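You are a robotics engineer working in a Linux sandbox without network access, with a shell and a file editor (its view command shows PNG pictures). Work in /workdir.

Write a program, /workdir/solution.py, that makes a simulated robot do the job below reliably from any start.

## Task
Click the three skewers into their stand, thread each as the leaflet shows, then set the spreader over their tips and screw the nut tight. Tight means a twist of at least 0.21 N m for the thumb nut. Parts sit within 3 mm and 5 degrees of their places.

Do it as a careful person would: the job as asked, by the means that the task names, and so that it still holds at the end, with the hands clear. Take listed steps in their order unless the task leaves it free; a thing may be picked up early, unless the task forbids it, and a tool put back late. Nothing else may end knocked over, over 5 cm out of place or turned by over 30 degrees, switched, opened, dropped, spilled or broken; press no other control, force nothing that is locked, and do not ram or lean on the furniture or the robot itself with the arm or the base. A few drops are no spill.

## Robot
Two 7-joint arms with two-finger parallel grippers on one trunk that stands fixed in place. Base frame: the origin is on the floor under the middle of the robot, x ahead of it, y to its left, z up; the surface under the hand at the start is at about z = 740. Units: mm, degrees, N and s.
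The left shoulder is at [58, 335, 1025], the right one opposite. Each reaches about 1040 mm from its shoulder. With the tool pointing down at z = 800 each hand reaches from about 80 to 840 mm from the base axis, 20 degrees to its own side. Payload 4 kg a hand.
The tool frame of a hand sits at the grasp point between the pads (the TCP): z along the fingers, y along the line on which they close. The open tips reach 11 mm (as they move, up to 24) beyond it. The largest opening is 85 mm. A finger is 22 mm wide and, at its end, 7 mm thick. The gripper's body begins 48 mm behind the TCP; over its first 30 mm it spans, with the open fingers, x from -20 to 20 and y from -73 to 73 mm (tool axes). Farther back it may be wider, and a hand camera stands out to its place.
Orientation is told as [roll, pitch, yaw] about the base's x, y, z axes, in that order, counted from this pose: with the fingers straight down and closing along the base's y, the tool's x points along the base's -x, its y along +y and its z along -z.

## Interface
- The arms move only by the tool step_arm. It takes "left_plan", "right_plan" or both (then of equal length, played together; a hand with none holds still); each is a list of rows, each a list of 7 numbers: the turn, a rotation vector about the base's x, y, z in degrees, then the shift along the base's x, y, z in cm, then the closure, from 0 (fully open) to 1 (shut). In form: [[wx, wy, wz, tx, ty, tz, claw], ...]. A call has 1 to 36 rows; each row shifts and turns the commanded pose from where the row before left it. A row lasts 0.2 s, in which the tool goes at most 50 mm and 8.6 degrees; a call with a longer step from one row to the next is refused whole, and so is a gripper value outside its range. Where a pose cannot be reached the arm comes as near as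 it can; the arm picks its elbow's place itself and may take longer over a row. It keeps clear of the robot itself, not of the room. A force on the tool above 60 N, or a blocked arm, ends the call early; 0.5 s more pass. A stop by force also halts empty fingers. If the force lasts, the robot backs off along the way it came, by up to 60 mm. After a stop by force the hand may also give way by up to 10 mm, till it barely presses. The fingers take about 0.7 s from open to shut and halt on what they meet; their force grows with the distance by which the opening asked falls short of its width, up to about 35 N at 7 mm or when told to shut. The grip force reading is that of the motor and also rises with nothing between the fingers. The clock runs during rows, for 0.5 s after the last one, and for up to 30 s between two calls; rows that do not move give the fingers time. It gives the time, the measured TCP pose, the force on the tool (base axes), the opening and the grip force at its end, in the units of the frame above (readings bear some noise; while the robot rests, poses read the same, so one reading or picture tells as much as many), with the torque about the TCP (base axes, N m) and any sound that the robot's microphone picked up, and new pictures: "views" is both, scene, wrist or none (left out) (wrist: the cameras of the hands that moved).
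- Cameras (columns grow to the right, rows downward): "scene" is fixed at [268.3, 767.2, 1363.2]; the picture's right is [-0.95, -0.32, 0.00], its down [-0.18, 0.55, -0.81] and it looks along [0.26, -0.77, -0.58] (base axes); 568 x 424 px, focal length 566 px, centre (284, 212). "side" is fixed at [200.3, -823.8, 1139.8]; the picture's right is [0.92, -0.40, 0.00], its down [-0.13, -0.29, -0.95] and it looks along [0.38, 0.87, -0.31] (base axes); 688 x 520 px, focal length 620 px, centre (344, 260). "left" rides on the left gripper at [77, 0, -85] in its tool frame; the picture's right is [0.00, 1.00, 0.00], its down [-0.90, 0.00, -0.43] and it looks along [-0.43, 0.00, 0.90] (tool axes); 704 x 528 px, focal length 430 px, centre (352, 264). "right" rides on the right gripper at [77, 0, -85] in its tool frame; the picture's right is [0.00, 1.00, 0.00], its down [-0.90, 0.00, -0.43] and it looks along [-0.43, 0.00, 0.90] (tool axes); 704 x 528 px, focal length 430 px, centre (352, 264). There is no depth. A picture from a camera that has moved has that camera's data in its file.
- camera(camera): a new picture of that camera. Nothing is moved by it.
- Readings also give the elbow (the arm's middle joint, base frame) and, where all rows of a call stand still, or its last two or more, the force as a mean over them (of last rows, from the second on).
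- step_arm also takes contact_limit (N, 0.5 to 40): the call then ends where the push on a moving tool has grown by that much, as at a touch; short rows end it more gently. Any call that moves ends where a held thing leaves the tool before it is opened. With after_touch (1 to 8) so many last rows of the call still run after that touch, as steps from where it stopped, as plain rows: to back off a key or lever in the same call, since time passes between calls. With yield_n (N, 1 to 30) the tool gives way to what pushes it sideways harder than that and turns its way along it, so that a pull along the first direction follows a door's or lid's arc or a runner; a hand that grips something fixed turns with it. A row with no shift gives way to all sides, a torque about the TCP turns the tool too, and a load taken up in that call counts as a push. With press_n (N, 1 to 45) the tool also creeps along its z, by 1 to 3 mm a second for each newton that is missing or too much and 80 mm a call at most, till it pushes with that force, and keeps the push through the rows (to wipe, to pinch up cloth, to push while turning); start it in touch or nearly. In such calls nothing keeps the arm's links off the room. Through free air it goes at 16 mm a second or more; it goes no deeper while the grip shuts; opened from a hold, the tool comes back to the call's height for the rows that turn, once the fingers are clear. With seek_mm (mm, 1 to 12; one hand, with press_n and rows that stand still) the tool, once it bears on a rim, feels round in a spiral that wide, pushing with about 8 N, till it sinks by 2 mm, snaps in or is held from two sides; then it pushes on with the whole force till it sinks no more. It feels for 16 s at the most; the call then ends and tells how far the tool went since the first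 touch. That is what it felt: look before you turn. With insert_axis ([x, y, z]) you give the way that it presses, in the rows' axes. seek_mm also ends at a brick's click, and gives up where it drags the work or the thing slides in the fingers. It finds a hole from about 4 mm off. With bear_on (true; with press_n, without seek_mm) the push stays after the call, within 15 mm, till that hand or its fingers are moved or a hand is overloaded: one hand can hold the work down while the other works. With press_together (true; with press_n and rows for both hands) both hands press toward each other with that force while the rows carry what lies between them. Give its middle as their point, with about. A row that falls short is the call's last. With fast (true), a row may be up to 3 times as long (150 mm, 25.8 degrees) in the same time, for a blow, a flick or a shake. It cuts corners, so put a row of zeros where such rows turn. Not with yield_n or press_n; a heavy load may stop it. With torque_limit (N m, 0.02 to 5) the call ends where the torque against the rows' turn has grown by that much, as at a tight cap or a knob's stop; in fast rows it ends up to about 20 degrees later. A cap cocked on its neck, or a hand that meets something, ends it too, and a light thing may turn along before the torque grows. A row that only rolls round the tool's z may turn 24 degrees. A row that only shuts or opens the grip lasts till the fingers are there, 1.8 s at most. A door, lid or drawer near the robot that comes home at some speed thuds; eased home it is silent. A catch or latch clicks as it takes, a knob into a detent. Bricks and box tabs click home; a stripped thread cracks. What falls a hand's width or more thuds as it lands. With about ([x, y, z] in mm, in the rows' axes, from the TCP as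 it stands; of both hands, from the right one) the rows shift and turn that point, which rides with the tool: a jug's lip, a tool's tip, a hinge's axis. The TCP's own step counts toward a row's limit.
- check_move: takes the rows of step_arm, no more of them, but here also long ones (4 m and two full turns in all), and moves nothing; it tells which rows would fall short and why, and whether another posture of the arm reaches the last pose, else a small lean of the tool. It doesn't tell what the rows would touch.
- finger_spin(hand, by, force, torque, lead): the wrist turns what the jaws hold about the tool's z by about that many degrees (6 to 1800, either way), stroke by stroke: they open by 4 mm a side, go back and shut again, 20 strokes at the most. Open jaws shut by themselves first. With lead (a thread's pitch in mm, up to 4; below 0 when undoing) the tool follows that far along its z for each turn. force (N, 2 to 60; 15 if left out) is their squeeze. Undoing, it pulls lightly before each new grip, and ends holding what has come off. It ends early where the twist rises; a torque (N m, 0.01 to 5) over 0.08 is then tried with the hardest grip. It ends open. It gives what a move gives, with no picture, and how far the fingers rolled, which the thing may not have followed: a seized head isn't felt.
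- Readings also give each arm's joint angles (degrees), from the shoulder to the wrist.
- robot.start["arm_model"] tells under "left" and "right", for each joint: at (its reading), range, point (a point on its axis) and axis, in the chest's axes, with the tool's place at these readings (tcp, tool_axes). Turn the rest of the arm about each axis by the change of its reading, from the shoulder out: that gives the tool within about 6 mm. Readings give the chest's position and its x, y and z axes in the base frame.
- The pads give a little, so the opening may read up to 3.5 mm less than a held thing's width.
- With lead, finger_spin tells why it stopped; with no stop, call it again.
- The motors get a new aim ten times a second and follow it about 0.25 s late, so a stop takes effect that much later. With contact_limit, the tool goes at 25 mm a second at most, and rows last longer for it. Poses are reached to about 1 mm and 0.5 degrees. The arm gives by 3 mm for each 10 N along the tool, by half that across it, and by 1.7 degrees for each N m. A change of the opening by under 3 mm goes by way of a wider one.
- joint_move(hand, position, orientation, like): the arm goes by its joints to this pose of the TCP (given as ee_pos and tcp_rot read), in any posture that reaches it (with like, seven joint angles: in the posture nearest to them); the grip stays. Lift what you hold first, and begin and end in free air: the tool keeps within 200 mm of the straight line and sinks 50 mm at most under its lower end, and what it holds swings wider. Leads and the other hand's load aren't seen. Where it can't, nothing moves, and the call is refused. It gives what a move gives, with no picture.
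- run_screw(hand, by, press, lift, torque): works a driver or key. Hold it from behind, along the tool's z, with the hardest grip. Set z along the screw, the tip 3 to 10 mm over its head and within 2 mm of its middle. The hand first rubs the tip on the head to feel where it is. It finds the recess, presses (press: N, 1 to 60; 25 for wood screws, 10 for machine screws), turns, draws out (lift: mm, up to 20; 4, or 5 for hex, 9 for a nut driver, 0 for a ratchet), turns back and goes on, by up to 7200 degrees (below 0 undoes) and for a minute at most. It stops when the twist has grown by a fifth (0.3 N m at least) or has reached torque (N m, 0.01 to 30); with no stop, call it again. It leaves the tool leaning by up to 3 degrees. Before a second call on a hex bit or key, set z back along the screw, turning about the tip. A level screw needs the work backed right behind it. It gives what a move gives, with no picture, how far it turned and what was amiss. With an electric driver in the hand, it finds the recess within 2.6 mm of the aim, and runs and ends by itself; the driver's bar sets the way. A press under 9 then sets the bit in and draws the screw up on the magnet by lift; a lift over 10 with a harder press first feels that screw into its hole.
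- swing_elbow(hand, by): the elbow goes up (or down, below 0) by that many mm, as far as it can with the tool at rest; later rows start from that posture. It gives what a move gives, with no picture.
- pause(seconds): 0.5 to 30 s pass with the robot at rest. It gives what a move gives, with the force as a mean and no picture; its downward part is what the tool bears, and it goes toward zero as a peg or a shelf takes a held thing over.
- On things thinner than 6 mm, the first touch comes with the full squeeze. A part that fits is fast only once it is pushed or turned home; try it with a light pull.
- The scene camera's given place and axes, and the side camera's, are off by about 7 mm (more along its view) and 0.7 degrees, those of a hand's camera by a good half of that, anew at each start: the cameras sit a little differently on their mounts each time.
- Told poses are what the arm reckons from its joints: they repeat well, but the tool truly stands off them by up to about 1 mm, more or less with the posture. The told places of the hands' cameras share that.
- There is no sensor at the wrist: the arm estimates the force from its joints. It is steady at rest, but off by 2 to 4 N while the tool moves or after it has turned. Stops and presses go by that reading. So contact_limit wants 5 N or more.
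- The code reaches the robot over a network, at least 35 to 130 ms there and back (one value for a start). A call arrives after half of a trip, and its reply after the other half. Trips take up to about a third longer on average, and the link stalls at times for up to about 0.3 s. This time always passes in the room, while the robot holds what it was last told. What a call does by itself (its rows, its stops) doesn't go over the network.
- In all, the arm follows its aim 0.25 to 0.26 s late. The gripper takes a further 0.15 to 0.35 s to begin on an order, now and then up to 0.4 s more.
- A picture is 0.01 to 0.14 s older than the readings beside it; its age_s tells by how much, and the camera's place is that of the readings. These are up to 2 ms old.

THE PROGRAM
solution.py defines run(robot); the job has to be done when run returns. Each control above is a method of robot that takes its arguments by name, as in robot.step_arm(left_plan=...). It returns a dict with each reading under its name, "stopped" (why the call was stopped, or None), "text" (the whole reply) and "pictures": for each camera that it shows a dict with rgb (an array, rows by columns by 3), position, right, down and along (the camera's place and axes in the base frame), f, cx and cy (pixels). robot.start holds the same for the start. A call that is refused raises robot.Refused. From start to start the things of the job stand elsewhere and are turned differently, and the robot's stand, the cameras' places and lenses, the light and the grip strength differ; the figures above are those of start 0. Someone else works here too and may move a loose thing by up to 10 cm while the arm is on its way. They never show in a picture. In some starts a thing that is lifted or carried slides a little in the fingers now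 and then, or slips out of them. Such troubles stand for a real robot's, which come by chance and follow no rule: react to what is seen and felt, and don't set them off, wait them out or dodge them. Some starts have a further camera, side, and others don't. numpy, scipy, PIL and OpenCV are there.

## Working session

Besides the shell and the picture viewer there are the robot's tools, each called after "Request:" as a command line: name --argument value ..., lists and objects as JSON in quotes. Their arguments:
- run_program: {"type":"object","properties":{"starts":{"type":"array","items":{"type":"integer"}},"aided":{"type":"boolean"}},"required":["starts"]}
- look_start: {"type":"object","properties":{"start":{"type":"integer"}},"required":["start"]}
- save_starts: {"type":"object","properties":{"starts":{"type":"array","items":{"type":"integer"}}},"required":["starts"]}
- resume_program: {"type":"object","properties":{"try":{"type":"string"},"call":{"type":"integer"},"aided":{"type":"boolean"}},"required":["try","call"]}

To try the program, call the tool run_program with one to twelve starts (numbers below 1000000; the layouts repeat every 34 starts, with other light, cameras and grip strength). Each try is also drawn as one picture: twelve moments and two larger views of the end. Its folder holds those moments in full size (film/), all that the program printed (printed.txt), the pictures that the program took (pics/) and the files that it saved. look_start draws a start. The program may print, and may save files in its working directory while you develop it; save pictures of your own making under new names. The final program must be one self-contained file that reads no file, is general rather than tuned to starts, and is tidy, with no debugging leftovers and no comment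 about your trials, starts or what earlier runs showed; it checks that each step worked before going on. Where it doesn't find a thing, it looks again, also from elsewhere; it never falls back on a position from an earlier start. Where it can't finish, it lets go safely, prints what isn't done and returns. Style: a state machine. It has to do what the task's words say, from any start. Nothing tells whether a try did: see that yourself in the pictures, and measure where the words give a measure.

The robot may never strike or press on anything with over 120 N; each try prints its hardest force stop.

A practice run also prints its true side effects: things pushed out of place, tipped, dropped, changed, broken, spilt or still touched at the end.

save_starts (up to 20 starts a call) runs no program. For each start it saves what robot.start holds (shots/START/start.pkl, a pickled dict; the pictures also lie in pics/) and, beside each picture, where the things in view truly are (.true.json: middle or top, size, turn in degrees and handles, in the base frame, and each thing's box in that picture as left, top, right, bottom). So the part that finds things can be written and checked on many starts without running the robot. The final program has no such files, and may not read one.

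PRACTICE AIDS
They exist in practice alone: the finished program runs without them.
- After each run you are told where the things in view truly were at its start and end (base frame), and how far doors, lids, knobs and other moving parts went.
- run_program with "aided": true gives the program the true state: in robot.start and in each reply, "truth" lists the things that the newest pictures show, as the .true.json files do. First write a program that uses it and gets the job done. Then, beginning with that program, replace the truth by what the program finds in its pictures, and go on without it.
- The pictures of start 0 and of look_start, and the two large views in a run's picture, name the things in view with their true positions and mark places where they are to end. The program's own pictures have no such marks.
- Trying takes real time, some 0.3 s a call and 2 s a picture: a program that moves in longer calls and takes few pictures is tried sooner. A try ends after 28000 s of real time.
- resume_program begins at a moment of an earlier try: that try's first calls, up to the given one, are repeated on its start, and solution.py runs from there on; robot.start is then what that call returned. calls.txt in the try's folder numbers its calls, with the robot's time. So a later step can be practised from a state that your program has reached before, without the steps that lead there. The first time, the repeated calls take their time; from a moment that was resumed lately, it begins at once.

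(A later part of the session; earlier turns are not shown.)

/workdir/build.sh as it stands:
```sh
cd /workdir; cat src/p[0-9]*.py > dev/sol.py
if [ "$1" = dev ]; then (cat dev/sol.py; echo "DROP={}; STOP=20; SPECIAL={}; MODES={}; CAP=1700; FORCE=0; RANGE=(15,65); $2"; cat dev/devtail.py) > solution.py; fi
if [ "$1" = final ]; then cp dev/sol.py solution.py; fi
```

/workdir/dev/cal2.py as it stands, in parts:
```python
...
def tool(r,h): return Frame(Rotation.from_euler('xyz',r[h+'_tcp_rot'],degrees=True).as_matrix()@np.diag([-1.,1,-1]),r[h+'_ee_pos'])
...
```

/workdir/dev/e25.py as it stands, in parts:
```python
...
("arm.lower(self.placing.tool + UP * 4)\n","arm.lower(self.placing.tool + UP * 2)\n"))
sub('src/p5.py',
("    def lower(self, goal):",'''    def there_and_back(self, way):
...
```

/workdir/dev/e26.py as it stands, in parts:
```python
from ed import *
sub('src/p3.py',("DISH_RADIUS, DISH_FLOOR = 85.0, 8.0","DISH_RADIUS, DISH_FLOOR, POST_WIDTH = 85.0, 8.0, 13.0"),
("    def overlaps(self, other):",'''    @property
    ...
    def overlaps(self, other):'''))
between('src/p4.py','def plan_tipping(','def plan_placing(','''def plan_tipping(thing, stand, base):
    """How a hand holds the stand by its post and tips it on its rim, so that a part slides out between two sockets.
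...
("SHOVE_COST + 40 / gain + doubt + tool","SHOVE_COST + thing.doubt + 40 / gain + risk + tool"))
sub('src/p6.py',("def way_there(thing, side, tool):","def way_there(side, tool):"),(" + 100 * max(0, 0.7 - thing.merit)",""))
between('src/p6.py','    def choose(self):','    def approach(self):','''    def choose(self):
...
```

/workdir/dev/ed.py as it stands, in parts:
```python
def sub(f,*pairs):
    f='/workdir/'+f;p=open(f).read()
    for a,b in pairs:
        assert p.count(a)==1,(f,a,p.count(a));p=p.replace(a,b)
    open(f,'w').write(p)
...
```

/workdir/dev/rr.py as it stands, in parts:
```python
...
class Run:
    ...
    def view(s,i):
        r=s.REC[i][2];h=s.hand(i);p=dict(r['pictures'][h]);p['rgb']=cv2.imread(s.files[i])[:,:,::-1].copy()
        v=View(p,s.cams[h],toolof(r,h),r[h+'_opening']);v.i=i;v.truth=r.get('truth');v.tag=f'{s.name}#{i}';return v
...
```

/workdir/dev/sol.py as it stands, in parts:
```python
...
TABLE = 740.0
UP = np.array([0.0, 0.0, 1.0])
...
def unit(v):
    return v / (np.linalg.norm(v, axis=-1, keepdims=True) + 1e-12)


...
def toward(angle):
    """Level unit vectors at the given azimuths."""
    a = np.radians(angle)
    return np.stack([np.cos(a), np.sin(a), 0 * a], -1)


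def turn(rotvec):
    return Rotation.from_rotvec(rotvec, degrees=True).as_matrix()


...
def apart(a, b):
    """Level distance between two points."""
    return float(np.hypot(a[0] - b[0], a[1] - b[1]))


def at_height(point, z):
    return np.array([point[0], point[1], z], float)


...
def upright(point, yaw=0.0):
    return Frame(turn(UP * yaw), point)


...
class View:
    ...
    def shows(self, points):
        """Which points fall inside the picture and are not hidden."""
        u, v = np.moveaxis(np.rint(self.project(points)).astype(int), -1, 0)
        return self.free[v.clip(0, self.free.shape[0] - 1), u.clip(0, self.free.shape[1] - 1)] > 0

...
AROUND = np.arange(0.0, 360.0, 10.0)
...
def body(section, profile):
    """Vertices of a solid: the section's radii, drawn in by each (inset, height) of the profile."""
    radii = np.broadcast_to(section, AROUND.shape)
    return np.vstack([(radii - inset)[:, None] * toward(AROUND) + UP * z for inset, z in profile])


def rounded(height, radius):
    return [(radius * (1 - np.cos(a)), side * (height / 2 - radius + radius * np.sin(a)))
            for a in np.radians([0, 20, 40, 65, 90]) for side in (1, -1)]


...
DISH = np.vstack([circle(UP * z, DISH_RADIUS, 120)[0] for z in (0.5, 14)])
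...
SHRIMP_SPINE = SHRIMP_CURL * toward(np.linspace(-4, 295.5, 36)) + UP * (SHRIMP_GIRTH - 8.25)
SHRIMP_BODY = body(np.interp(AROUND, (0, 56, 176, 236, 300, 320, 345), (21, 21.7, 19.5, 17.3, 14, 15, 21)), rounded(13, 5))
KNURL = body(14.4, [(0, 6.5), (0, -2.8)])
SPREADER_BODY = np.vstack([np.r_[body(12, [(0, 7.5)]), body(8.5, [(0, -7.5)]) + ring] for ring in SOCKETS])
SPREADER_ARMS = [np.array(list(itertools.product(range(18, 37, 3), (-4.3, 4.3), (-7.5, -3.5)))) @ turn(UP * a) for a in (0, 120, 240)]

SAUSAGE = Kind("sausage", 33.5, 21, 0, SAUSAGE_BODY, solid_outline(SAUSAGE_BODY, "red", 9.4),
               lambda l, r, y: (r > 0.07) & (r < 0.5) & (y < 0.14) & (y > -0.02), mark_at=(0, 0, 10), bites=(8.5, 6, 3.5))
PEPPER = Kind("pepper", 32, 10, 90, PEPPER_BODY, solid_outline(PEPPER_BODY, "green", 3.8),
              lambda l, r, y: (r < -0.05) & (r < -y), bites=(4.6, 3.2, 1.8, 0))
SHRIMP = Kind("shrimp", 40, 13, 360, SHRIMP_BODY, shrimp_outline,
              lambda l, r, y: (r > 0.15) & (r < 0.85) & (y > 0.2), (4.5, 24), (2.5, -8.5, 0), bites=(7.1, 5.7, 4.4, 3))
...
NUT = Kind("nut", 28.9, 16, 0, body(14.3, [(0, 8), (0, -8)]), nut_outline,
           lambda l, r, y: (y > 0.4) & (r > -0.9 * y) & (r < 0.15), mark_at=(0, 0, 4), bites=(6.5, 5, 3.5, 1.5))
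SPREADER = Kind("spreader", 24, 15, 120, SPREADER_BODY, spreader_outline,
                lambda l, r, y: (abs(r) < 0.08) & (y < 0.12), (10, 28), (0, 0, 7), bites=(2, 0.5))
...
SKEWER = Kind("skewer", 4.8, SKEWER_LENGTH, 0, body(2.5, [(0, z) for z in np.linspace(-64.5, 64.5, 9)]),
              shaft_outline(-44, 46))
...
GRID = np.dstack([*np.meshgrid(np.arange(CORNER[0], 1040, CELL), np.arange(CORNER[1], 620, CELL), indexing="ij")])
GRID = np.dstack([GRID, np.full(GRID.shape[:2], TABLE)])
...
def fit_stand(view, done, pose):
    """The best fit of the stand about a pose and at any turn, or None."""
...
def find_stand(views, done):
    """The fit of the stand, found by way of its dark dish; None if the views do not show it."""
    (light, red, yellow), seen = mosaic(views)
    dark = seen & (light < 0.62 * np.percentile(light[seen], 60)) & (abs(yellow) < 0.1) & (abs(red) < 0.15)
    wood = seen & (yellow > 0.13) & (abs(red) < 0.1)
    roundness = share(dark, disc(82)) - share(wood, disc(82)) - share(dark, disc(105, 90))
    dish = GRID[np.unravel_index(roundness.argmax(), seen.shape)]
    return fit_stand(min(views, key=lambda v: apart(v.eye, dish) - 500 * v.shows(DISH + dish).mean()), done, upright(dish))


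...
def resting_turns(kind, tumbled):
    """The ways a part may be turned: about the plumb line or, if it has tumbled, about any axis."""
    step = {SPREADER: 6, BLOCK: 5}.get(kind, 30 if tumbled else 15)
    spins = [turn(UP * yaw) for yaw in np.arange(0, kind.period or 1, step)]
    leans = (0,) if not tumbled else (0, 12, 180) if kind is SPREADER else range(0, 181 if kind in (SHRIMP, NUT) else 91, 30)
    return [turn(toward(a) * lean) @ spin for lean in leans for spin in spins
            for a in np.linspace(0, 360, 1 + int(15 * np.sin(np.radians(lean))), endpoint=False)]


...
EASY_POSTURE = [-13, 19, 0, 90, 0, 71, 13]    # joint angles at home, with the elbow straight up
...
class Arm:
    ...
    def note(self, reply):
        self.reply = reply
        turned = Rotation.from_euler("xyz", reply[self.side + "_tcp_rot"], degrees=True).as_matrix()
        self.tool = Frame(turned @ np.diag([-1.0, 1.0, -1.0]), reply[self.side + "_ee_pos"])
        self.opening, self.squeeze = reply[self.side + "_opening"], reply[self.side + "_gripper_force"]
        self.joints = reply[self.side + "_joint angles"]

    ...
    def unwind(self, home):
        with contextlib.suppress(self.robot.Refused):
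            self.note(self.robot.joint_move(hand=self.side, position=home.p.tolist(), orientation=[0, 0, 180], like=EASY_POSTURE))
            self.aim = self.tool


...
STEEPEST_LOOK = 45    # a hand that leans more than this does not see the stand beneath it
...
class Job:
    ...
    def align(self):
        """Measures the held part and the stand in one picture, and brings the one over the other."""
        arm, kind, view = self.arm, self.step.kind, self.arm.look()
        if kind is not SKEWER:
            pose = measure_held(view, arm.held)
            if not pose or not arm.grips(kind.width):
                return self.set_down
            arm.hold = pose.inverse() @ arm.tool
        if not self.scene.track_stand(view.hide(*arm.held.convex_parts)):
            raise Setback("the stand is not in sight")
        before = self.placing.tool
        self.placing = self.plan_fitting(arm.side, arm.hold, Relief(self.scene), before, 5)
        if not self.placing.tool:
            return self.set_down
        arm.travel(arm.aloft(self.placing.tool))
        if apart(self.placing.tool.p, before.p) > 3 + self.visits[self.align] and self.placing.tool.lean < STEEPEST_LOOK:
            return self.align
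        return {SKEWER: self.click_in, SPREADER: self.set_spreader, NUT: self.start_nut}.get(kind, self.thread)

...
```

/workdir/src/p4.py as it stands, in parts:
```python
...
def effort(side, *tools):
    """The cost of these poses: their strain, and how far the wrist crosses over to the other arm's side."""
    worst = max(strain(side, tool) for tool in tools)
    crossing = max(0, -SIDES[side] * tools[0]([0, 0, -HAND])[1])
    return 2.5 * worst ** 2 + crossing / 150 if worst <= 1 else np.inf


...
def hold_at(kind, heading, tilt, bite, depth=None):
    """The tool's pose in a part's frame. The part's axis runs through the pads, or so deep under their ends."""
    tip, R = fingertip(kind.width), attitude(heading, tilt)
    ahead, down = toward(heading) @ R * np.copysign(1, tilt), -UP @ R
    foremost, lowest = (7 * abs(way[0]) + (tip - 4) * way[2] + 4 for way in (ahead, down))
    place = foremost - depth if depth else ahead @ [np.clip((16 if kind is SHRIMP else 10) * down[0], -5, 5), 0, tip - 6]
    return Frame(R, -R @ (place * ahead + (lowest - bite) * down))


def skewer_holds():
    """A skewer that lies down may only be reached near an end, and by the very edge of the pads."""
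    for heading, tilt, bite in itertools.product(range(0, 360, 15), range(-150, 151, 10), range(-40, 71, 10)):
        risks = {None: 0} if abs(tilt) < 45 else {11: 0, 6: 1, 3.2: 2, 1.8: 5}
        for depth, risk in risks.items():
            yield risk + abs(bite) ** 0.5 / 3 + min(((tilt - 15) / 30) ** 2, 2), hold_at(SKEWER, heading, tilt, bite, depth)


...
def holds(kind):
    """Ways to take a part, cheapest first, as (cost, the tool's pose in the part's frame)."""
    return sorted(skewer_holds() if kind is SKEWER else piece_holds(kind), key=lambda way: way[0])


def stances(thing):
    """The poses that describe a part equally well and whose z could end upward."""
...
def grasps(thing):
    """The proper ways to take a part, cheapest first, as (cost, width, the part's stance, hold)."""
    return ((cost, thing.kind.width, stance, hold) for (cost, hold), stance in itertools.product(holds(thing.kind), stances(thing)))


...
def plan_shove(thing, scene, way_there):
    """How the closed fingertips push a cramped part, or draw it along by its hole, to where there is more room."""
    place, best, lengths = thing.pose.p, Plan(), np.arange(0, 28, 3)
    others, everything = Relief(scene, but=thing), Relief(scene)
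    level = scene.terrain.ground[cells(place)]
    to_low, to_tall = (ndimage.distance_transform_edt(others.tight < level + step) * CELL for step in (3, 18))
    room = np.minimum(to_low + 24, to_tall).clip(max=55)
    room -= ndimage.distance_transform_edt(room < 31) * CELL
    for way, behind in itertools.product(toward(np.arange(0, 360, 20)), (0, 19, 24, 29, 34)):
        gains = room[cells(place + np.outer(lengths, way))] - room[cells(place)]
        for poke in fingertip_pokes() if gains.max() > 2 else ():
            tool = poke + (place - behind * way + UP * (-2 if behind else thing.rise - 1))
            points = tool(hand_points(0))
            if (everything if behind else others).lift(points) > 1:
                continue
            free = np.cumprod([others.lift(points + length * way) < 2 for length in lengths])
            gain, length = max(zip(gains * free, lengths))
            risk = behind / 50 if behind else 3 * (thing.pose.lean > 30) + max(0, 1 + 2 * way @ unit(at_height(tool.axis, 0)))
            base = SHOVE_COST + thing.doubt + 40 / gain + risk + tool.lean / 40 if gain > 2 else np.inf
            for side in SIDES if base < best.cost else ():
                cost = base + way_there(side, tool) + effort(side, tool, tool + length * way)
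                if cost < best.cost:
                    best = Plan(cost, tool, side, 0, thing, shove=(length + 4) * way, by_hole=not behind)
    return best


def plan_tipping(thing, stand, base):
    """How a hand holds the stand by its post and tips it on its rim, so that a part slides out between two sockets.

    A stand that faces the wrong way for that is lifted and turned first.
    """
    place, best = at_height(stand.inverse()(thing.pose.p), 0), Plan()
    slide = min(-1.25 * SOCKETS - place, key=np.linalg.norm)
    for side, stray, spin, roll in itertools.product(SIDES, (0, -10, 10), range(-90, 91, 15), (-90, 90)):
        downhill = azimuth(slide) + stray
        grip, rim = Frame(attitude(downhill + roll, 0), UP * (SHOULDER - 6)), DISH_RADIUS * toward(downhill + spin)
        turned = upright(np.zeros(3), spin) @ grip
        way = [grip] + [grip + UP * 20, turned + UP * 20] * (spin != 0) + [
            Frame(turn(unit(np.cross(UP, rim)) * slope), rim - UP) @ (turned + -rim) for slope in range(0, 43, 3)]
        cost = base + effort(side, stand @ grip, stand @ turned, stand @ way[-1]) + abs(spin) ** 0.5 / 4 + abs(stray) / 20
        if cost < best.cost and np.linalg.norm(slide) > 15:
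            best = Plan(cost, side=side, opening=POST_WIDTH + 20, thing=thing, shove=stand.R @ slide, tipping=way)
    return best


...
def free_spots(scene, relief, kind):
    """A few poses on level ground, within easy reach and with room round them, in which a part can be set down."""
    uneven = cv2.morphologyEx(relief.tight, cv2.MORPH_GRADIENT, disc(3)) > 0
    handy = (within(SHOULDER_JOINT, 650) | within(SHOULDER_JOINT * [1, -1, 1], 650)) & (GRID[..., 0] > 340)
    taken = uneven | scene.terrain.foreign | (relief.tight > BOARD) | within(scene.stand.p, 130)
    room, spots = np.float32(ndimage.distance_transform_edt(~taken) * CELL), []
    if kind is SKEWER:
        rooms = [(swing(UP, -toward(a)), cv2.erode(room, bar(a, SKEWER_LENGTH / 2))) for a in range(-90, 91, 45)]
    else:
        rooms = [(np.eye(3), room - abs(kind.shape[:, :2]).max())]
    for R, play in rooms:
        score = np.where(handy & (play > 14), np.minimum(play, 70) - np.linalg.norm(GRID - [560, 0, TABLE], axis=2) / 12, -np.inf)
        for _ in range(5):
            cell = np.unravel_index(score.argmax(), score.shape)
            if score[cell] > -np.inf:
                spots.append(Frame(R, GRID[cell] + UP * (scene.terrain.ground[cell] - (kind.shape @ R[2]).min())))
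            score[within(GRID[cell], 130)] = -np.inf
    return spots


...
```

```bash
cd /workdir/dev; cat > e28.py <<'EOF'
from ed import *
sub('src/p3.py',
('''SHRIMP_BODY = body(np.interp(AROUND, (0, 56, 176, 236, 300, 320, 345), (21, 21.7, 19.5, 17.3, 14, 15, 21)), rounded(13, 5))''',
'''SHRIMP_SECTION = np.interp(AROUND, (0, 56, 176, 236, 300, 320, 345), (21, 21.7, 19.5, 17.3, 14, 15, 21))
SHRIMP_BODY = body(SHRIMP_SECTION, rounded(13, 5))'''),
('''SPREADER_ARMS = [np.array(list(itertools.product(range(18, 37, 3), (-4.3, 4.3), (-7.5, -3.5)))) @ turn(UP * a) for a in (0, 120, 240)]''',
'''SPREADER_ARM = np.array(list(itertools.product(range(18, 37, 3), (-4.3, 4.3), (-7.5, -3.5))))
SPREADER_ARMS = [SPREADER_ARM @ turn(UP * angle) for angle in (0, 120, 240)]'''),
('''(y > -0.02), mark_at=(0, 0, 10), bites=(8.5, 6, 3.5))''','''(y > -0.02),
               mark_at=(0, 0, 10), bites=(8.5, 6, 3.5))'''),
('''    return fit_stand(min(views, key=lambda v: apart(v.eye, dish) - 500 * v.shows(DISH + dish).mean()), done, upright(dish))''',
'''    nearest = min(views, key=lambda view: apart(view.eye, dish) - 500 * view.shows(DISH + dish).mean())
    return fit_stand(nearest, done, upright(dish))'''),
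('''    leans = (0,) if not tumbled else (0, 12, 180) if kind is SPREADER else range(0, 181 if kind in (SHRIMP, NUT) else 91, 30)
    return [turn(toward(a) * lean) @ spin for lean in leans for spin in spins''',
'''    leans = (0, 12, 180) if kind is SPREADER else range(0, 181 if kind in (SHRIMP, NUT) else 91, 30)
    return [turn(toward(a) * lean) @ spin for lean in (leans if tumbled else (0,)) for spin in spins'''))
sub('src/p4.py',
('''    place = foremost - depth if depth else ahead @ [np.clip((16 if kind is SHRIMP else 10) * down[0], -5, 5), 0, tip - 6]
''','''    on_pad = [np.clip((16 if kind is SHRIMP else 10) * down[0], -5, 5), 0, tip - 6]
    place = foremost - depth if depth else ahead @ on_pad
'''),
('''        for depth, risk in risks.items():
            yield risk + abs(bite) ** 0.5 / 3 + min(((tilt - 15) / 30) ** 2, 2), hold_at(SKEWER, heading, tilt, bite, depth)''',
'''        for depth, risk in risks.items():
            cost = risk + abs(bite) ** 0.5 / 3 + min(((tilt - 15) / 30) ** 2, 2)
            yield cost, hold_at(SKEWER, heading, tilt, bite, depth)'''),
('''    return ((cost, thing.kind.width, stance, hold) for (cost, hold), stance in itertools.product(holds(thing.kind), stances(thing)))''',
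'''    for (cost, hold), stance in itertools.product(holds(thing.kind), stances(thing)):
        yield cost, thing.kind.width, stance, hold'''),
('''            risk = behind / 50 if behind else 3 * (thing.pose.lean > 30) + max(0, 1 + 2 * way @ unit(at_height(tool.axis, 0)))
''','''            onward = way @ unit(at_height(tool.axis, 0))
            risk = behind / 50 if behind else 3 * (thing.pose.lean > 30) + max(0, 1 + 2 * onward)
'''),
('''        cost = base + effort(side, stand @ grip, stand @ turned, stand @ way[-1]) + abs(spin) ** 0.5 / 4 + abs(stray) / 20
''','''        cost = base + abs(spin) ** 0.5 / 4 + abs(stray) / 20
        cost += effort(side, stand @ grip, stand @ turned, stand @ way[-1])
'''),
('''    for R, play in rooms:
        score = np.where(handy & (play > 14), np.minimum(play, 70) - np.linalg.norm(GRID - [560, 0, TABLE], axis=2) / 12, -np.inf)
''','''    off_centre = np.linalg.norm(GRID - [560, 0, TABLE], axis=2)
    for R, play in rooms:
        score = np.where(handy & (play > 14), np.minimum(play, 70) - off_centre / 12, -np.inf)
'''))
sub('src/p5.py',
('''            self.note(self.robot.joint_move(hand=self.side, position=home.p.tolist(), orientation=[0, 0, 180], like=EASY_POSTURE))''',
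'''            self.note(self.robot.joint_move(hand=self.side, position=home.p.tolist(), orientation=[0, 0, 180],
                                            like=EASY_POSTURE))'''))
sub('src/p6.py',
('''        if apart(self.placing.tool.p, before.p) > 3 + self.visits[self.align] and self.placing.tool.lean < STEEPEST_LOOK:
''','''        correction = apart(self.placing.tool.p, before.p)
        if correction > 3 + self.visits[self.align] and self.placing.tool.lean < STEEPEST_LOOK:
'''))
EOF
python e28.py; cd ..; sh build.sh final; awk 'length>120' solution.py; cd dev; time python mock.py 17 | tail -5
cat > unused.py <<'EOF'
import ast,re,collections
s=open('/workdir/dev/sol.py').read();t=ast.parse(s)
words=collections.Counter()
for n in ast.walk(t):
    if isinstance(n,ast.Name) and isinstance(n.ctx,ast.Load): words[n.id]+=1
    if isinstance(n,ast.Attribute) and isinstance(n.ctx,ast.Load): words[n.attr]+=1
for n in ast.walk(t):
    if isinstance(n,(ast.FunctionDef,ast.ClassDef)) and not words[n.name] and not n.name.startswith('__'): print('def',n.name)
    if isinstance(n,ast.Name) and isinstance(n.ctx,ast.Store) and not words[n.id] and n.id!='_': print('name',n.id,n.lineno)
    if isinstance(n,ast.Attribute) and isinstance(n.ctx,ast.Store) and not words[n.attr]: print('attr',n.attr,n.lineno)
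    if isinstance(n,ast.alias) and not words[n.asname or n.name]: print('import',n.name)
    if isinstance(n,ast.FunctionDef):
        loads={x.id for x in ast.walk(n) if isinstance(x,ast.Name) and isinstance(x.ctx,ast.Load)}
        st={x.id for x in ast.walk(n) if isinstance(x,ast.Name) and isinstance(x.ctx,ast.Store)}|{a.arg for a in n.args.args}
        if st-loads-{'_','self'}: print('local',n.name,st-loads-{'_','self'})
EOF
python unused.py
```

```text
The skewers are threaded, the spreader is on and the nut is tight.
17 cpu 48 time 584 calls 325 worst 1.00 [582.59  53.16 740.  ] -0.9246653005378676
name LIGHT 144
name RED 144
name YELLOW 144
real	0m49.995s
user	0m49.762s
sys	0m0.476s
```

```bash
cd /workdir; sed -i '/^LIGHT, RED, YELLOW = range(3)$/d' src/p2.py; sh build.sh final; cp -r src src_v7; python -c "import solution"; grep -n "WOOD_HUE =" -A4 solution.py; md5sum solution.py
```

```text
143:WOOD_HUE = (WOOD[0] - 1) / (1 - WOOD[2])
144-
145-
146-@dataclass
147-class Camera:
6966494154318025f0db8a286933b41f  solution.py
```

Request:
run_program --starts '[390,391,392,393,394,395,396,397,398,399,400,401]'

```text
start 390: the program ran to its end; ended at 1119 s after 385 calls; force stops 0; side effects: none; picture: runs/019_start390/film.png
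truly, at the start (base frame, mm): skewer stand middle [581.0, 100.0, 817.0], turned -90.0 degrees; sausage round middle [423.0, 37.0, 750.0], turned 119.0 degrees; sausage round middle [461.0, 164.0, 750.0], turned -76.0 degrees; sausage round middle [519.0, 318.0, 756.0], turned 176.0 degrees; green pepper square middle [355.0, 237.0, 745.0], turned -137.0 degrees; green pepper square middle [620.0, 237.0, 751.0], turned 13.0 degrees; green pepper square middle [403.0, 389.0, 745.0], turned 141.0 degrees; curled shrimp middle [666.0, -196.0, 747.0], turned -125.0 degrees; curled shrimp middle [373.0, -87.0, 747.0], turned -79.0 degrees; curled shrimp middle [500.0, -72.0, 753.0], turned 85.0 degrees; red onion square middle [433.0, 106.0, 746.0], turned 171.0 degrees; red onion square middle [456.0, -220.0, 746.0], turned 157.0 degrees; red onion square middle [815.0, -156.0, 746.0], turned -26.0 degrees; cherry tomato middle [597.0, -39.0, 758.0], turned -84.0 degrees; cherry tomato middle [689.0, -26.0, 758.0], turned 0.0 degrees; cherry tomato middle [539.0, -18.0, 758.0], turned -12.0 degrees
truly, at the end (base frame, mm): skewer stand middle [581.0, 100.0, 817.0], turned -90.0 degrees; sausage round middle [632.0, 101.0, 778.0], turned 120.0 degrees; sausage round middle [554.0, 146.0, 778.0], turned -66.0 degrees; sausage round middle [554.0, 55.0, 778.0], turned -171.0 degrees; green pepper square middle [554.0, 55.0, 794.0], turned -31.0 degrees; green pepper square middle [632.0, 101.0, 794.0], turned 89.0 degrees; green pepper square middle [555.0, 146.0, 794.0], turned 120.0 degrees; curled shrimp middle [553.0, 54.0, 806.0], turned 147.0 degrees; curled shrimp middle [554.0, 147.0, 806.0], turned 31.0 degrees; curled shrimp middle [632.0, 102.0, 806.0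], turned 38.0 degrees; red onion square middle [633.0, 99.0, 818.0], turned -179.0 degrees; red onion square middle [555.0, 145.0, 818.0], turned -154.0 degrees; red onion square middle [555.0, 55.0, 818.0], turned -30.0 degrees; cherry tomato middle [555.0, 145.0, 836.0], turned -115.0 degrees; cherry tomato middle [633.0, 100.0, 836.0], turned 30.0 degrees; cherry tomato middle [555.0, 56.0, 836.0], turned -19.0 degrees
Setback: the shrimp is not where it was seen.
The skewers are threaded, the spreader is on and the nut is tight.

start 391: the program ran to its end; ended at 1050 s after 374 calls; force stops 0; side effects: none; picture: runs/019_start391/film.png
truly, at the start (base frame, mm): skewer stand middle [584.0, 53.0, 817.0], turned -91.0 degrees; sausage round middle [366.0, 74.0, 750.0], turned -128.0 degrees; sausage round middle [598.0, 234.0, 756.0], turned -66.0 degrees; sausage round middle [449.0, 66.0, 750.0], turned 18.0 degrees; green pepper square middle [514.0, 282.0, 749.0], turned -85.0 degrees; green pepper square middle [402.0, 330.0, 745.0], turned 11.0 degrees; green pepper square middle [561.0, 176.0, 751.0], turned -76.0 degrees; curled shrimp middle [753.0, -226.0, 747.0], turned 117.0 degrees; curled shrimp middle [364.0, -6.0, 747.0], turned -163.0 degrees; curled shrimp middle [435.0, -75.0, 747.0], turned 65.0 degrees; red onion square middle [715.0, -75.0, 752.0], turned 106.0 degrees; red onion square middle [847.0, -229.0, 746.0], turned -58.0 degrees; red onion square middle [698.0, -156.0, 752.0], turned 166.0 degrees; cherry tomato middle [650.0, -89.0, 758.0], turned 43.0 degrees; cherry tomato middle [487.0, -253.0, 752.0], turned -20.0 degrees; cherry tomato middle [690.0, -215.0, 752.0], turned -169.0 degrees
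truly, at the end (base frame, mm): skewer stand middle [584.0, 53.0, 817.0], turned -91.0 degrees; sausage round middle [559.0, 98.0, 778.0], turned -137.0 degrees; sausage round middle [556.0, 8.0, 778.0], turned -103.0 degrees; sausage round middle [635.0, 51.0, 778.0], turned 18.0 degrees; green pepper square middle [556.0, 8.0, 794.0], turned -129.0 degrees; green pepper square middle [636.0, 52.0, 794.0], turned -1.0 degrees; green pepper square middle [559.0, 99.0, 794.0], turned -61.0 degrees; curled shrimp middle [555.0, 7.0, 806.0], turned 142.0 degrees; curled shrimp middle [638.0, 51.0, 806.0], turned -90.0 degrees; curled shrimp middle [559.0, 101.0, 806.0], turned 25.0 degrees; red onion square middle [635.0, 52.0, 818.0], turned 87.0 degrees; red onion square middle [557.0, 9.0, 818.0], turned -32.0 degrees; red onion square middle [558.0, 98.0, 818.0], turned -153.0 degrees; cherry tomato middle [636.0, 52.0, 836.0], turned 15.0 degrees; cherry tomato middle [557.0, 8.0, 836.0], turned -21.0 degrees; cherry tomato middle [560.0, 98.0, 836.0], turned -111.0 degrees
Setback: the fingers did not get hold of the shrimp.
The skewers are threaded, the spreader is on and the nut is tight.

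start 392: the program ran to its end; ended at 1063 s after 378 calls; force stops 0; side effects: none; picture: runs/019_start392/film.png
truly, at the start (base frame, mm): skewer stand middle [581.0, 50.0, 817.0], turned -90.0 degrees; sausage round middle [418.0, 296.0, 750.0], turned 47.0 degrees; sausage round middle [341.0, -54.0, 750.0], turned -139.0 degrees; sausage round middle [420.0, 36.0, 750.0], turned 82.0 degrees; green pepper square middle [367.0, 156.0, 745.0], turned 155.0 degrees; green pepper square middle [627.0, 246.0, 751.0], turned -90.0 degrees; green pepper square middle [627.0, 184.0, 751.0], turned -81.0 degrees; curled shrimp middle [441.0, 108.0, 747.0], turned -145.0 degrees; curled shrimp middle [620.0, -279.0, 747.0], turned -128.0 degrees; curled shrimp middle [409.0, -64.0, 747.0], turned -109.0 degrees; red onion square middle [679.0, -209.0, 746.0], turned -45.0 degrees; red onion square middle [623.0, -72.0, 752.0], turned 125.0 degrees; red onion square middle [613.0, -204.0, 746.0], turned -44.0 degrees; cherry tomato middle [504.0, -210.0, 754.0], turned 40.0 degrees; cherry tomato middle [548.0, -75.0, 758.0], turned -1.0 degrees; cherry tomato middle [726.0, -267.0, 752.0], turned 103.0 degrees
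truly, at the end (base frame, mm): skewer stand middle [581.0, 50.0, 817.0], turned -90.0 degrees; sausage round middle [555.0, 95.0, 778.0], turned 35.0 degrees; sausage round middle [556.0, 6.0, 778.0], turned -143.0 degrees; sausage round middle [633.0, 50.0, 778.0], turned 78.0 degrees; green pepper square middle [554.0, 5.0, 794.0], turned 60.0 degrees; green pepper square middle [632.0, 50.0, 794.0], turned -91.0 degrees; green pepper square middle [555.0, 96.0, 794.0], turned -152.0 degrees; curled shrimp middle [634.0, 50.0, 806.0], turned -100.0 degrees; curled shrimp middle [553.0, 4.0, 806.0], turned 160.0 degrees; curled shrimp middle [555.0, 97.0, 806.0], turned 33.0 degrees; red onion square middle [555.0, 95.0, 818.0], turned 26.0 degrees; red onion square middle [632.0, 50.0, 818.0], turned -180.0 degrees; red onion square middle [556.0, 5.0, 818.0], turned -30.0 degrees; cherry tomato middle [555.0, 6.0, 836.0], turned 41.0 degrees; cherry tomato middle [555.0, 95.0, 836.0], turned 28.0 degrees; cherry tomato middle [632.0, 50.0, 836.0], turned 86.0 degrees
Setback: the fingers did not get hold of the onion.
The skewers are threaded, the spreader is on and the nut is tight.

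start 393: the program ran to its end; ended at 978 s after 350 calls; force stops 0; side effects: none; picture: runs/019_start393/film.png
truly, at the start (base frame, mm): skewer stand middle [586.0, -51.0, 817.0], turned -86.0 degrees; sausage round middle [397.0, 150.0, 750.0], turned 89.0 degrees; sausage round middle [422.0, 26.0, 750.0], turned -44.0 degrees; sausage round middle [624.0, 82.0, 756.0], turned 1.0 degrees; green pepper square middle [502.0, 102.0, 751.0], turned 174.0 degrees; green pepper square middle [599.0, 150.0, 751.0], turned -124.0 degrees; green pepper square middle [350.0, -46.0, 745.0], turned -9.0 degrees; curled shrimp middle [747.0, -211.0, 753.0], turned -112.0 degrees; curled shrimp middle [490.0, -311.0, 747.0], turned -154.0 degrees; curled shrimp middle [777.0, -323.0, 747.0], turned -179.0 degrees; red onion square middle [670.0, -308.0, 746.0], turned 81.0 degrees; red onion square middle [693.0, -203.0, 752.0], turned 171.0 degrees; red onion square middle [594.0, -188.0, 752.0], turned 36.0 degrees; cherry tomato middle [416.0, -41.0, 752.0], turned -136.0 degrees; cherry tomato middle [372.0, -187.0, 752.0], turned 165.0 degrees; cherry tomato middle [556.0, -271.0, 758.0], turned 111.0 degrees
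truly, at the end (base frame, mm): skewer stand middle [586.0, -51.0, 817.0], turned -86.0 degrees; sausage round middle [562.0, -98.0, 778.0], turned 65.0 degrees; sausage round middle [637.0, -47.0, 778.0], turned -50.0 degrees; sausage round middle [556.0, -8.0, 778.0], turned -51.0 degrees; green pepper square middle [637.0, -47.0, 794.0], turned 93.0 degrees; green pepper square middle [557.0, -8.0, 794.0], turned -148.0 degrees; green pepper square middle [564.0, -98.0, 794.0], turned -27.0 degrees; curled shrimp middle [640.0, -47.0, 806.0], turned -85.0 degrees; curled shrimp middle [557.0, -6.0, 806.0], turned 37.0 degrees; curled shrimp middle [562.0, -98.0, 806.0], turned 150.0 degrees; red onion square middle [563.0, -96.0, 818.0], turned 65.0 degrees; red onion square middle [558.0, -8.0, 818.0], turned -55.0 degrees; red onion square middle [639.0, -47.0, 818.0], turned 4.0 degrees; cherry tomato middle [638.0, -47.0, 836.0], turned 168.0 degrees; cherry tomato middle [557.0, -8.0, 836.0], turned 124.0 degrees; cherry tomato middle [563.0, -97.0, 836.0], turned 128.0 degrees
The skewers are threaded, the spreader is on and the nut is tight.

start 394: the program ran to its end; ended at 987 s after 353 calls; force stops 0; side effects: none; picture: runs/019_start394/film.png
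truly, at the start (base frame, mm): skewer stand middle [581.0, 0.0, 817.0], turned -90.0 degrees; sausage round middle [398.0, 143.0, 750.0], turned 81.0 degrees; sausage round middle [398.0, -53.0, 750.0], turned -167.0 degrees; sausage round middle [502.0, 119.0, 756.0], turned 114.0 degrees; green pepper square middle [566.0, 190.0, 751.0], turned -150.0 degrees; green pepper square middle [627.0, 196.0, 751.0], turned -90.0 degrees; green pepper square middle [483.0, 198.0, 751.0], turned 160.0 degrees; curled shrimp middle [423.0, -291.0, 747.0], turned -30.0 degrees; curled shrimp middle [753.0, -199.0, 753.0], turned 0.0 degrees; curled shrimp middle [541.0, -258.0, 747.0], turned 152.0 degrees; red onion square middle [447.0, 32.0, 746.0], turned 28.0 degrees; red onion square middle [716.0, -305.0, 746.0], turned -179.0 degrees; red onion square middle [469.0, -223.0, 751.0], turned 61.0 degrees; cherry tomato middle [582.0, -175.0, 758.0], turned 7.0 degrees; cherry tomato middle [671.0, -132.0, 758.0], turned -125.0 degrees; cherry tomato middle [760.0, -128.0, 758.0], turned -79.0 degrees
truly, at the end (base frame, mm): skewer stand middle [581.0, 0.0, 817.0], turned -90.0 degrees; sausage round middle [555.0, 46.0, 778.0], turned 59.0 degrees; sausage round middle [555.0, -44.0, 778.0], turned 178.0 degrees; sausage round middle [632.0, 1.0, 778.0], turned 125.0 degrees; green pepper square middle [634.0, 0.0, 794.0], turned -92.0 degrees; green pepper square middle [555.0, 46.0, 794.0], turned -153.0 degrees; green pepper square middle [556.0, -44.0, 794.0], turned 61.0 degrees; curled shrimp middle [635.0, -1.0, 806.0], turned -90.0 degrees; curled shrimp middle [552.0, -47.0, 806.0], turned 148.0 degrees; curled shrimp middle [555.0, 49.0, 806.0],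 turned 32.0 degrees; red onion square middle [555.0, 45.0, 817.0], turned 27.0 degrees; red onion square middle [634.0, 1.0, 818.0], turned -179.0 degrees; red onion square middle [555.0, -44.0, 817.0], turned 56.0 degrees; cherry tomato middle [555.0, 45.0, 836.0], turned 63.0 degrees; cherry tomato middle [632.0, 0.0, 836.0], turned -155.0 degrees; cherry tomato middle [555.0, -44.0, 836.0], turned -66.0 degrees
The skewers are threaded, the spreader is on and the nut is tight.

start 395: the program ran to its end; ended at 1098 s after 395 calls; force stops 0; side effects: none; picture: runs/019_start395/film.png
truly, at the start (base frame, mm): skewer stand middle [631.0, 50.0, 817.0], turned -90.0 degrees; sausage round middle [537.0, 192.0, 756.0], turned 177.0 degrees; sausage round middle [511.0, -26.0, 750.0], turned -64.0 degrees; sausage round middle [396.0, 79.0, 750.0], turned -16.0 degrees; green pepper square middle [681.0, 263.0, 751.0], turned 106.0 degrees; green pepper square middle [608.0, 246.0, 751.0], turned -124.0 degrees; green pepper square middle [460.0, 294.0, 745.0], turned -3.0 degrees; curled shrimp middle [449.0, -70.0, 747.0], turned -172.0 degrees; curled shrimp middle [697.0, -81.0, 753.0], turned 59.0 degrees; curled shrimp middle [376.0, -78.0, 747.0], turned 48.0 degrees; red onion square middle [471.0, 127.0, 746.0], turned 88.0 degrees; red onion square middle [684.0, -144.0, 752.0], turned 6.0 degrees; red onion square middle [650.0, -222.0, 746.0], turned -75.0 degrees; cherry tomato middle [890.0, -237.0, 752.0], turned -174.0 degrees; cherry tomato middle [520.0, -258.0, 752.0], turned 20.0 degrees; cherry tomato middle [576.0, -90.0, 758.0], turned -76.0 degrees
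truly, at the end (base frame, mm): skewer stand middle [631.0, 50.0, 817.0], turned -90.0 degrees; sausage round middle [605.0, 95.0, 778.0], turned 162.0 degrees; sausage round middle [683.0, 51.0, 778.0], turned -65.0 degrees; sausage round middle [604.0, 5.0, 778.0], turned -16.0 degrees; green pepper square middle [682.0, 49.0, 794.0], turned 89.0 degrees; green pepper square middle [605.0, 5.0, 794.0], turned 149.0 degrees; green pepper square middle [605.0, 95.0, 794.0], turned -61.0 degrees; curled shrimp middle [685.0, 50.0, 806.0], turned -87.0 degrees; curled shrimp middle [603.0, 4.0, 806.0], turned 145.0 degrees; curled shrimp middle [605.0, 96.0, 806.0], turned 26.0 degrees; red onion square middle [682.0, 50.0, 818.0], turned 87.0 degrees; red onion square middle [605.0, 96.0, 818.0], turned 28.0 degrees; red onion square middle [606.0, 5.0, 818.0], turned -31.0 degrees; cherry tomato middle [605.0, 5.0, 836.0], turned -114.0 degrees; cherry tomato middle [606.0, 95.0, 836.0], turned 49.0 degrees; cherry tomato middle [683.0, 50.0, 836.0], turned -119.0 degrees
Setback: the fingers did not get hold of the sausage.
The skewers are threaded, the spreader is on and the nut is tight.

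start 396: the program ran to its end; ended at 1162 s after 418 calls; force stops 0; side effects: none; picture: runs/019_start396/film.png
truly, at the start (base frame, mm): skewer stand middle [631.0, 50.0, 817.0], turned -90.0 degrees; sausage round middle [736.0, 179.0, 756.0], turned -162.0 degrees; sausage round middle [408.0, 261.0, 750.0], turned 156.0 degrees; sausage round middle [544.0, 204.0, 756.0], turned 20.0 degrees; green pepper square middle [612.0, 214.0, 751.0], turned -10.0 degrees; green pepper square middle [729.0, 234.0, 751.0], turned 2.0 degrees; green pepper square middle [793.0, -82.0, 751.0], turned 175.0 degrees; curled shrimp middle [544.0, -151.0, 753.0], turned 173.0 degrees; curled shrimp middle [595.0, -232.0, 747.0], turned 47.0 degrees; curled shrimp middle [403.0, -64.0, 747.0], turned -136.0 degrees; red onion square middle [615.0, -146.0, 752.0], turned -99.0 degrees; red onion square middle [717.0, -67.0, 752.0], turned 67.0 degrees; red onion square middle [538.0, -63.0, 752.0], turned -3.0 degrees; cherry tomato middle [466.0, -230.0, 752.0], turned -149.0 degrees; cherry tomato middle [676.0, -252.0, 752.0], turned -154.0 degrees; cherry tomato middle [749.0, -268.0, 752.0], turned -34.0 degrees
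truly, at the end (base frame, mm): skewer stand middle [631.0, 50.0, 817.0], turned -90.0 degrees; sausage round middle [605.0, 95.0, 778.0], turned -177.0 degrees; sausage round middle [605.0, 6.0, 778.0], turned 149.0 degrees; sausage round middle [682.0, 50.0, 778.0], turned -31.0 degrees; green pepper square middle [604.0, 96.0, 794.0], turned -59.0 degrees; green pepper square middle [683.0, 50.0, 794.0], turned 5.0 degrees; green pepper square middle [605.0, 4.0, 794.0], turned -120.0 degrees; curled shrimp middle [605.0, 97.0, 806.0], turned 29.0 degrees; curled shrimp middle [602.0, 5.0, 806.0], turned 136.0 degrees; curled shrimp middle [686.0, 51.0, 806.0], turned -86.0 degrees; red onion square middle [605.0, 96.0, 818.0], turned -60.0 degrees; red onion square middle [605.0, 5.0, 818.0], turned 62.0 degrees; red onion square middle [683.0, 50.0, 818.0], turned 88.0 degrees; cherry tomato middle [606.0, 5.0, 836.0], turned -149.0 degrees; cherry tomato middle [605.0, 95.0, 836.0], turned -112.0 degrees; cherry tomato middle [682.0, 50.0, 836.0], turned -50.0 degrees
Setback: the onion left the fingers.
Setback: the nut left the fingers.
The skewers are threaded, the spreader is on and the nut is tight.

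start 397: the program ran to its end; ended at 1016 s after 355 calls; force stops 0; side effects: none; picture: runs/019_start397/film.png
truly, at the start (base frame, mm): skewer stand middle [631.0, 0.0, 817.0], turned -90.0 degrees; sausage round middle [474.0, 78.0, 750.0], turned -97.0 degrees; sausage round middle [449.0, 208.0, 750.0], turned -147.0 degrees; sausage round middle [539.0, 193.0, 756.0], turned -167.0 degrees; green pepper square middle [563.0, 128.0, 751.0], turned -7.0 degrees; green pepper square middle [638.0, 188.0, 751.0], turned -30.0 degrees; green pepper square middle [683.0, 124.0, 751.0], turned 55.0 degrees; curled shrimp middle [425.0, -46.0, 747.0], turned 151.0 degrees; curled shrimp middle [459.0, -211.0, 747.0], turned -155.0 degrees; curled shrimp middle [504.0, -3.0, 747.0], turned -138.0 degrees; red onion square middle [517.0, -309.0, 746.0], turned 83.0 degrees; red onion square middle [611.0, -298.0, 746.0], turned 130.0 degrees; red onion square middle [596.0, -239.0, 750.0], turned -127.0 degrees; cherry tomato middle [732.0, -196.0, 758.0], turned -105.0 degrees; cherry tomato middle [581.0, -121.0, 758.0], turned -165.0 degrees; cherry tomato middle [830.0, -249.0, 752.0], turned 69.0 degrees
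truly, at the end (base frame, mm): skewer stand middle [631.0, 0.0, 817.0], turned -90.0 degrees; sausage round middle [682.0, 0.0, 778.0], turned -175.0 degrees; sausage round middle [605.0, -44.0, 778.0], turned -167.0 degrees; sausage round middle [604.0, 46.0, 778.0], turned 174.0 degrees; green pepper square middle [604.0, 46.0, 794.0], turned -59.0 degrees; green pepper square middle [606.0, -46.0, 794.0], turned -31.0 degrees; green pepper square middle [682.0, 0.0, 794.0], turned 88.0 degrees; curled shrimp middle [603.0, 47.0, 806.0], turned 29.0 degrees; curled shrimp middle [604.0, -46.0, 806.0], turned 146.0 degrees; curled shrimp middle [685.0, 0.0, 806.0], turned -89.0 degrees; red onion square middle [605.0, 45.0, 818.0], turned -151.0 degrees; red onion square middle [683.0, 1.0, 818.0], turned -180.0 degrees; red onion square middle [605.0, -44.0, 818.0], turned -116.0 degrees; cherry tomato middle [682.0, 0.0, 836.0], turned -150.0 degrees; cherry tomato middle [605.0, 45.0, 836.0], turned -90.0 degrees; cherry tomato middle [606.0, -45.0, 836.0], turned 114.0 degrees
The skewers are threaded, the spreader is on and the nut is tight.

start 398: the program ran to its end; ended at 997 s after 352 calls; force stops 0; side effects: none; picture: runs/019_start398/film.png
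truly, at the start (base frame, mm): skewer stand middle [631.0, -100.0, 817.0], turned -90.0 degrees; sausage round middle [678.0, 92.0, 756.0], turned -80.0 degrees; sausage round middle [599.0, -232.0, 756.0], turned 37.0 degrees; sausage round middle [589.0, 106.0, 756.0], turned -115.0 degrees; green pepper square middle [776.0, 50.0, 751.0], turned -10.0 degrees; green pepper square middle [401.0, 157.0, 745.0], turned 132.0 degrees; green pepper square middle [677.0, 34.0, 751.0], turned -81.0 degrees; curled shrimp middle [473.0, -204.0, 747.0], turned -39.0 degrees; curled shrimp middle [455.0, -345.0, 747.0], turned 143.0 degrees; curled shrimp middle [701.0, -462.0, 747.0], turned -107.0 degrees; red onion square middle [670.0, -221.0, 752.0], turned 50.0 degrees; red onion square middle [561.0, -353.0, 746.0], turned 167.0 degrees; red onion square middle [562.0, -290.0, 752.0], turned 113.0 degrees; cherry tomato middle [499.0, -120.0, 752.0], turned -152.0 degrees; cherry tomato middle [647.0, -397.0, 752.0], turned -130.0 degrees; cherry tomato middle [759.0, -265.0, 758.0], turned -65.0 degrees
truly, at the end (base frame, mm): skewer stand middle [631.0, -100.0, 817.0], turned -90.0 degrees; sausage round middle [605.0, -54.0, 778.0], turned -156.0 degrees; sausage round middle [682.0, -101.0, 778.0], turned 39.0 degrees; sausage round middle [605.0, -144.0, 778.0], turned -92.0 degrees; green pepper square middle [605.0, -55.0, 794.0], turned -61.0 degrees; green pepper square middle [604.0, -145.0, 794.0], turned 148.0 degrees; green pepper square middle [683.0, -101.0, 794.0], turned -92.0 degrees; curled shrimp middle [685.0, -100.0, 806.0], turned -90.0 degrees; curled shrimp middle [606.0, -52.0, 806.0], turned 20.0 degrees; curled shrimp middle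 [607.0, -146.0, 806.0], turned -74.0 degrees; red onion square middle [606.0, -55.0, 818.0], turned 27.0 degrees; red onion square middle [606.0, -145.0, 818.0], turned 149.0 degrees; red onion square middle [683.0, -100.0, 818.0], turned 88.0 degrees; cherry tomato middle [605.0, -145.0, 836.0], turned -154.0 degrees; cherry tomato middle [606.0, -55.0, 836.0], turned -147.0 degrees; cherry tomato middle [683.0, -100.0, 836.0], turned -95.0 degrees
The skewers are threaded, the spreader is on and the nut is tight.

start 399: the program ran to its end; ended at 1128 s after 395 calls; force stops 0; side effects: none; picture: runs/019_start399/film.png
truly, at the start (base frame, mm): skewer stand middle [631.0, 50.0, 817.0], turned -90.0 degrees; sausage round middle [546.0, 172.0, 756.0], turned -176.0 degrees; sausage round middle [683.0, 191.0, 756.0], turned -131.0 degrees; sausage round middle [464.0, 283.0, 750.0], turned 125.0 degrees; green pepper square middle [595.0, 245.0, 751.0], turned 38.0 degrees; green pepper square middle [788.0, 229.0, 751.0], turned -180.0 degrees; green pepper square middle [435.0, 26.0, 745.0], turned 43.0 degrees; curled shrimp middle [387.0, -182.0, 747.0], turned 82.0 degrees; curled shrimp middle [553.0, -143.0, 753.0], turned 10.0 degrees; curled shrimp middle [725.0, -146.0, 753.0], turned -101.0 degrees; red onion square middle [750.0, -69.0, 752.0], turned -7.0 degrees; red onion square middle [509.0, -8.0, 746.0], turned 50.0 degrees; red onion square middle [471.0, -167.0, 746.0], turned 96.0 degrees; cherry tomato middle [739.0, -315.0, 752.0], turned 178.0 degrees; cherry tomato middle [639.0, -252.0, 752.0], turned 84.0 degrees; cherry tomato middle [638.0, -205.0, 752.0], turned 174.0 degrees
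truly, at the end (base frame, mm): skewer stand middle [624.0, 52.0, 817.0], turned -90.0 degrees; sausage round middle [596.0, 96.0, 778.0], turned -179.0 degrees; sausage round middle [674.0, 52.0, 778.0], turned -137.0 degrees; sausage round middle [598.0, 7.0, 778.0], turned 160.0 degrees; green pepper square middle [598.0, 98.0, 794.0], turned -60.0 degrees; green pepper square middle [675.0, 52.0, 794.0], turned -180.0 degrees; green pepper square middle [598.0, 6.0, 794.0], turned 60.0 degrees; curled shrimp middle [598.0, 99.0, 806.0], turned 27.0 degrees; curled shrimp middle [677.0, 51.0, 806.0], turned -91.0 degrees; curled shrimp middle [600.0, 7.0, 806.0], turned -70.0 degrees; red onion square middle [598.0, 7.0, 818.0], turned -32.0 degrees; red onion square middle [675.0, 52.0, 818.0], turned 89.0 degrees; red onion square middle [597.0, 97.0, 818.0], turned 122.0 degrees; cherry tomato middle [675.0, 53.0, 836.0], turned 163.0 degrees; cherry tomato middle [597.0, 7.0, 836.0], turned 82.0 degrees; cherry tomato middle [598.0, 97.0, 836.0], turned -156.0 degrees
Setback: the shrimp is not where it was seen.
Setback: the spreader did not go over the tips.
The skewers are threaded, the spreader is on and the nut is tight.

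start 400: the program ran to its end; ended at 971 s after 350 calls; force stops 0; side effects: none; picture: runs/019_start400/film.png
truly, at the start (base frame, mm): skewer stand middle [581.0, 0.0, 817.0], turned -90.0 degrees; sausage round middle [392.0, 272.0, 750.0], turned -176.0 degrees; sausage round middle [373.0, 11.0, 750.0], turned -78.0 degrees; sausage round middle [406.0, -133.0, 750.0], turned -40.0 degrees; green pepper square middle [503.0, 139.0, 751.0], turned -155.0 degrees; green pepper square middle [507.0, 212.0, 751.0], turned 157.0 degrees; green pepper square middle [588.0, 125.0, 751.0], turned -172.0 degrees; curled shrimp middle [457.0, -64.0, 747.0], turned 156.0 degrees; curled shrimp middle [365.0, -202.0, 747.0], turned 129.0 degrees; curled shrimp middle [474.0, -255.0, 747.0], turned 2.0 degrees; red onion square middle [736.0, -208.0, 752.0], turned 15.0 degrees; red onion square middle [622.0, -212.0, 752.0], turned -40.0 degrees; red onion square middle [714.0, -321.0, 746.0], turned 113.0 degrees; cherry tomato middle [556.0, -273.0, 752.0], turned -34.0 degrees; cherry tomato middle [638.0, -301.0, 752.0], turned -65.0 degrees; cherry tomato middle [755.0, -115.0, 758.0], turned -83.0 degrees
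truly, at the end (base frame, mm): skewer stand middle [581.0, 0.0, 817.0], turned -90.0 degrees; sausage round middle [556.0, -44.0, 778.0], turned 33.0 degrees; sausage round middle [632.0, 0.0, 778.0], turned -79.0 degrees; sausage round middle [555.0, 46.0, 778.0], turned 75.0 degrees; green pepper square middle [633.0, 1.0, 794.0], turned -91.0 degrees; green pepper square middle [554.0, 46.0, 794.0], turned 120.0 degrees; green pepper square middle [555.0, -45.0, 794.0], turned 147.0 degrees; curled shrimp middle [635.0, -1.0, 806.0], turned -92.0 degrees; curled shrimp middle [552.0, -47.0, 806.0], turned 147.0 degrees; curled shrimp middle [554.0, 47.0, 806.0], turned 34.0 degrees; red onion square middle [555.0, 46.0, 818.0], turned 120.0 degrees; red onion square middle [633.0, -1.0, 818.0], turned -93.0 degrees; red onion square middle [555.0, -44.0, 817.0], turned 149.0 degrees; cherry tomato middle [555.0, 45.0, 836.0], turned 26.0 degrees; cherry tomato middle [632.0, 0.0, 836.0], turned -82.0 degrees; cherry tomato middle [555.0, -45.0, 836.0], turned -67.0 degrees
The skewers are threaded, the spreader is on and the nut is tight.

start 401: the program ran to its end; ended at 1048 s after 388 calls; force stops 0; side effects: none; picture: runs/019_start401/film.png
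truly, at the start (base frame, mm): skewer stand middle [581.0, 0.0, 817.0], turned -90.0 degrees; sausage round middle [592.0, 212.0, 756.0], turned 180.0 degrees; sausage round middle [511.0, 167.0, 756.0], turned 111.0 degrees; sausage round middle [413.0, 29.0, 750.0], turned 68.0 degrees; green pepper square middle [585.0, 120.0, 751.0], turned -71.0 degrees; green pepper square middle [359.0, 218.0, 745.0], turned -164.0 degrees; green pepper square middle [411.0, 146.0, 745.0], turned -123.0 degrees; curled shrimp middle [569.0, -165.0, 753.0], turned 40.0 degrees; curled shrimp middle [709.0, -365.0, 747.0], turned 73.0 degrees; curled shrimp middle [360.0, -201.0, 747.0], turned -49.0 degrees; red onion square middle [505.0, -194.0, 752.0], turned -2.0 degrees; red onion square middle [380.0, -126.0, 746.0], turned -122.0 degrees; red onion square middle [751.0, -263.0, 746.0], turned 133.0 degrees; cherry tomato middle [629.0, -196.0, 758.0], turned -128.0 degrees; cherry tomato middle [675.0, -142.0, 758.0], turned -130.0 degrees; cherry tomato middle [756.0, -193.0, 758.0], turned 8.0 degrees
truly, at the end (base frame, mm): skewer stand middle [581.0, 0.0, 817.0], turned -90.0 degrees; sausage round middle [555.0, -44.0, 778.0], turned 97.0 degrees; sausage round middle [555.0, 45.0, 778.0], turned 93.0 degrees; sausage round middle [632.0, 0.0, 778.0], turned 64.0 degrees; green pepper square middle [555.0, -46.0, 794.0], turned -119.0 degrees; green pepper square middle [634.0, 1.0, 794.0], turned -90.0 degrees; green pepper square middle [554.0, 46.0, 794.0], turned -152.0 degrees; curled shrimp middle [552.0, -47.0, 806.0], turned 149.0 degrees; curled shrimp middle [555.0, 47.0, 806.0], turned 28.0 degrees; curled shrimp middle [635.0, -1.0, 806.0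], turned -91.0 degrees; red onion square middle [556.0, 45.0, 818.0], turned 121.0 degrees; red onion square middle [555.0, -45.0, 817.0], turned -119.0 degrees; red onion square middle [633.0, 1.0, 818.0], turned 89.0 degrees; cherry tomato middle [555.0, 45.0, 836.0], turned -114.0 degrees; cherry tomato middle [633.0, 0.0, 836.0], turned -161.0 degrees; cherry tomato middle [555.0, -45.0, 836.0], turned -21.0 degrees
Setback: the tomato left the fingers.
The skewers are threaded, the spreader is on and the nut is tight.
```

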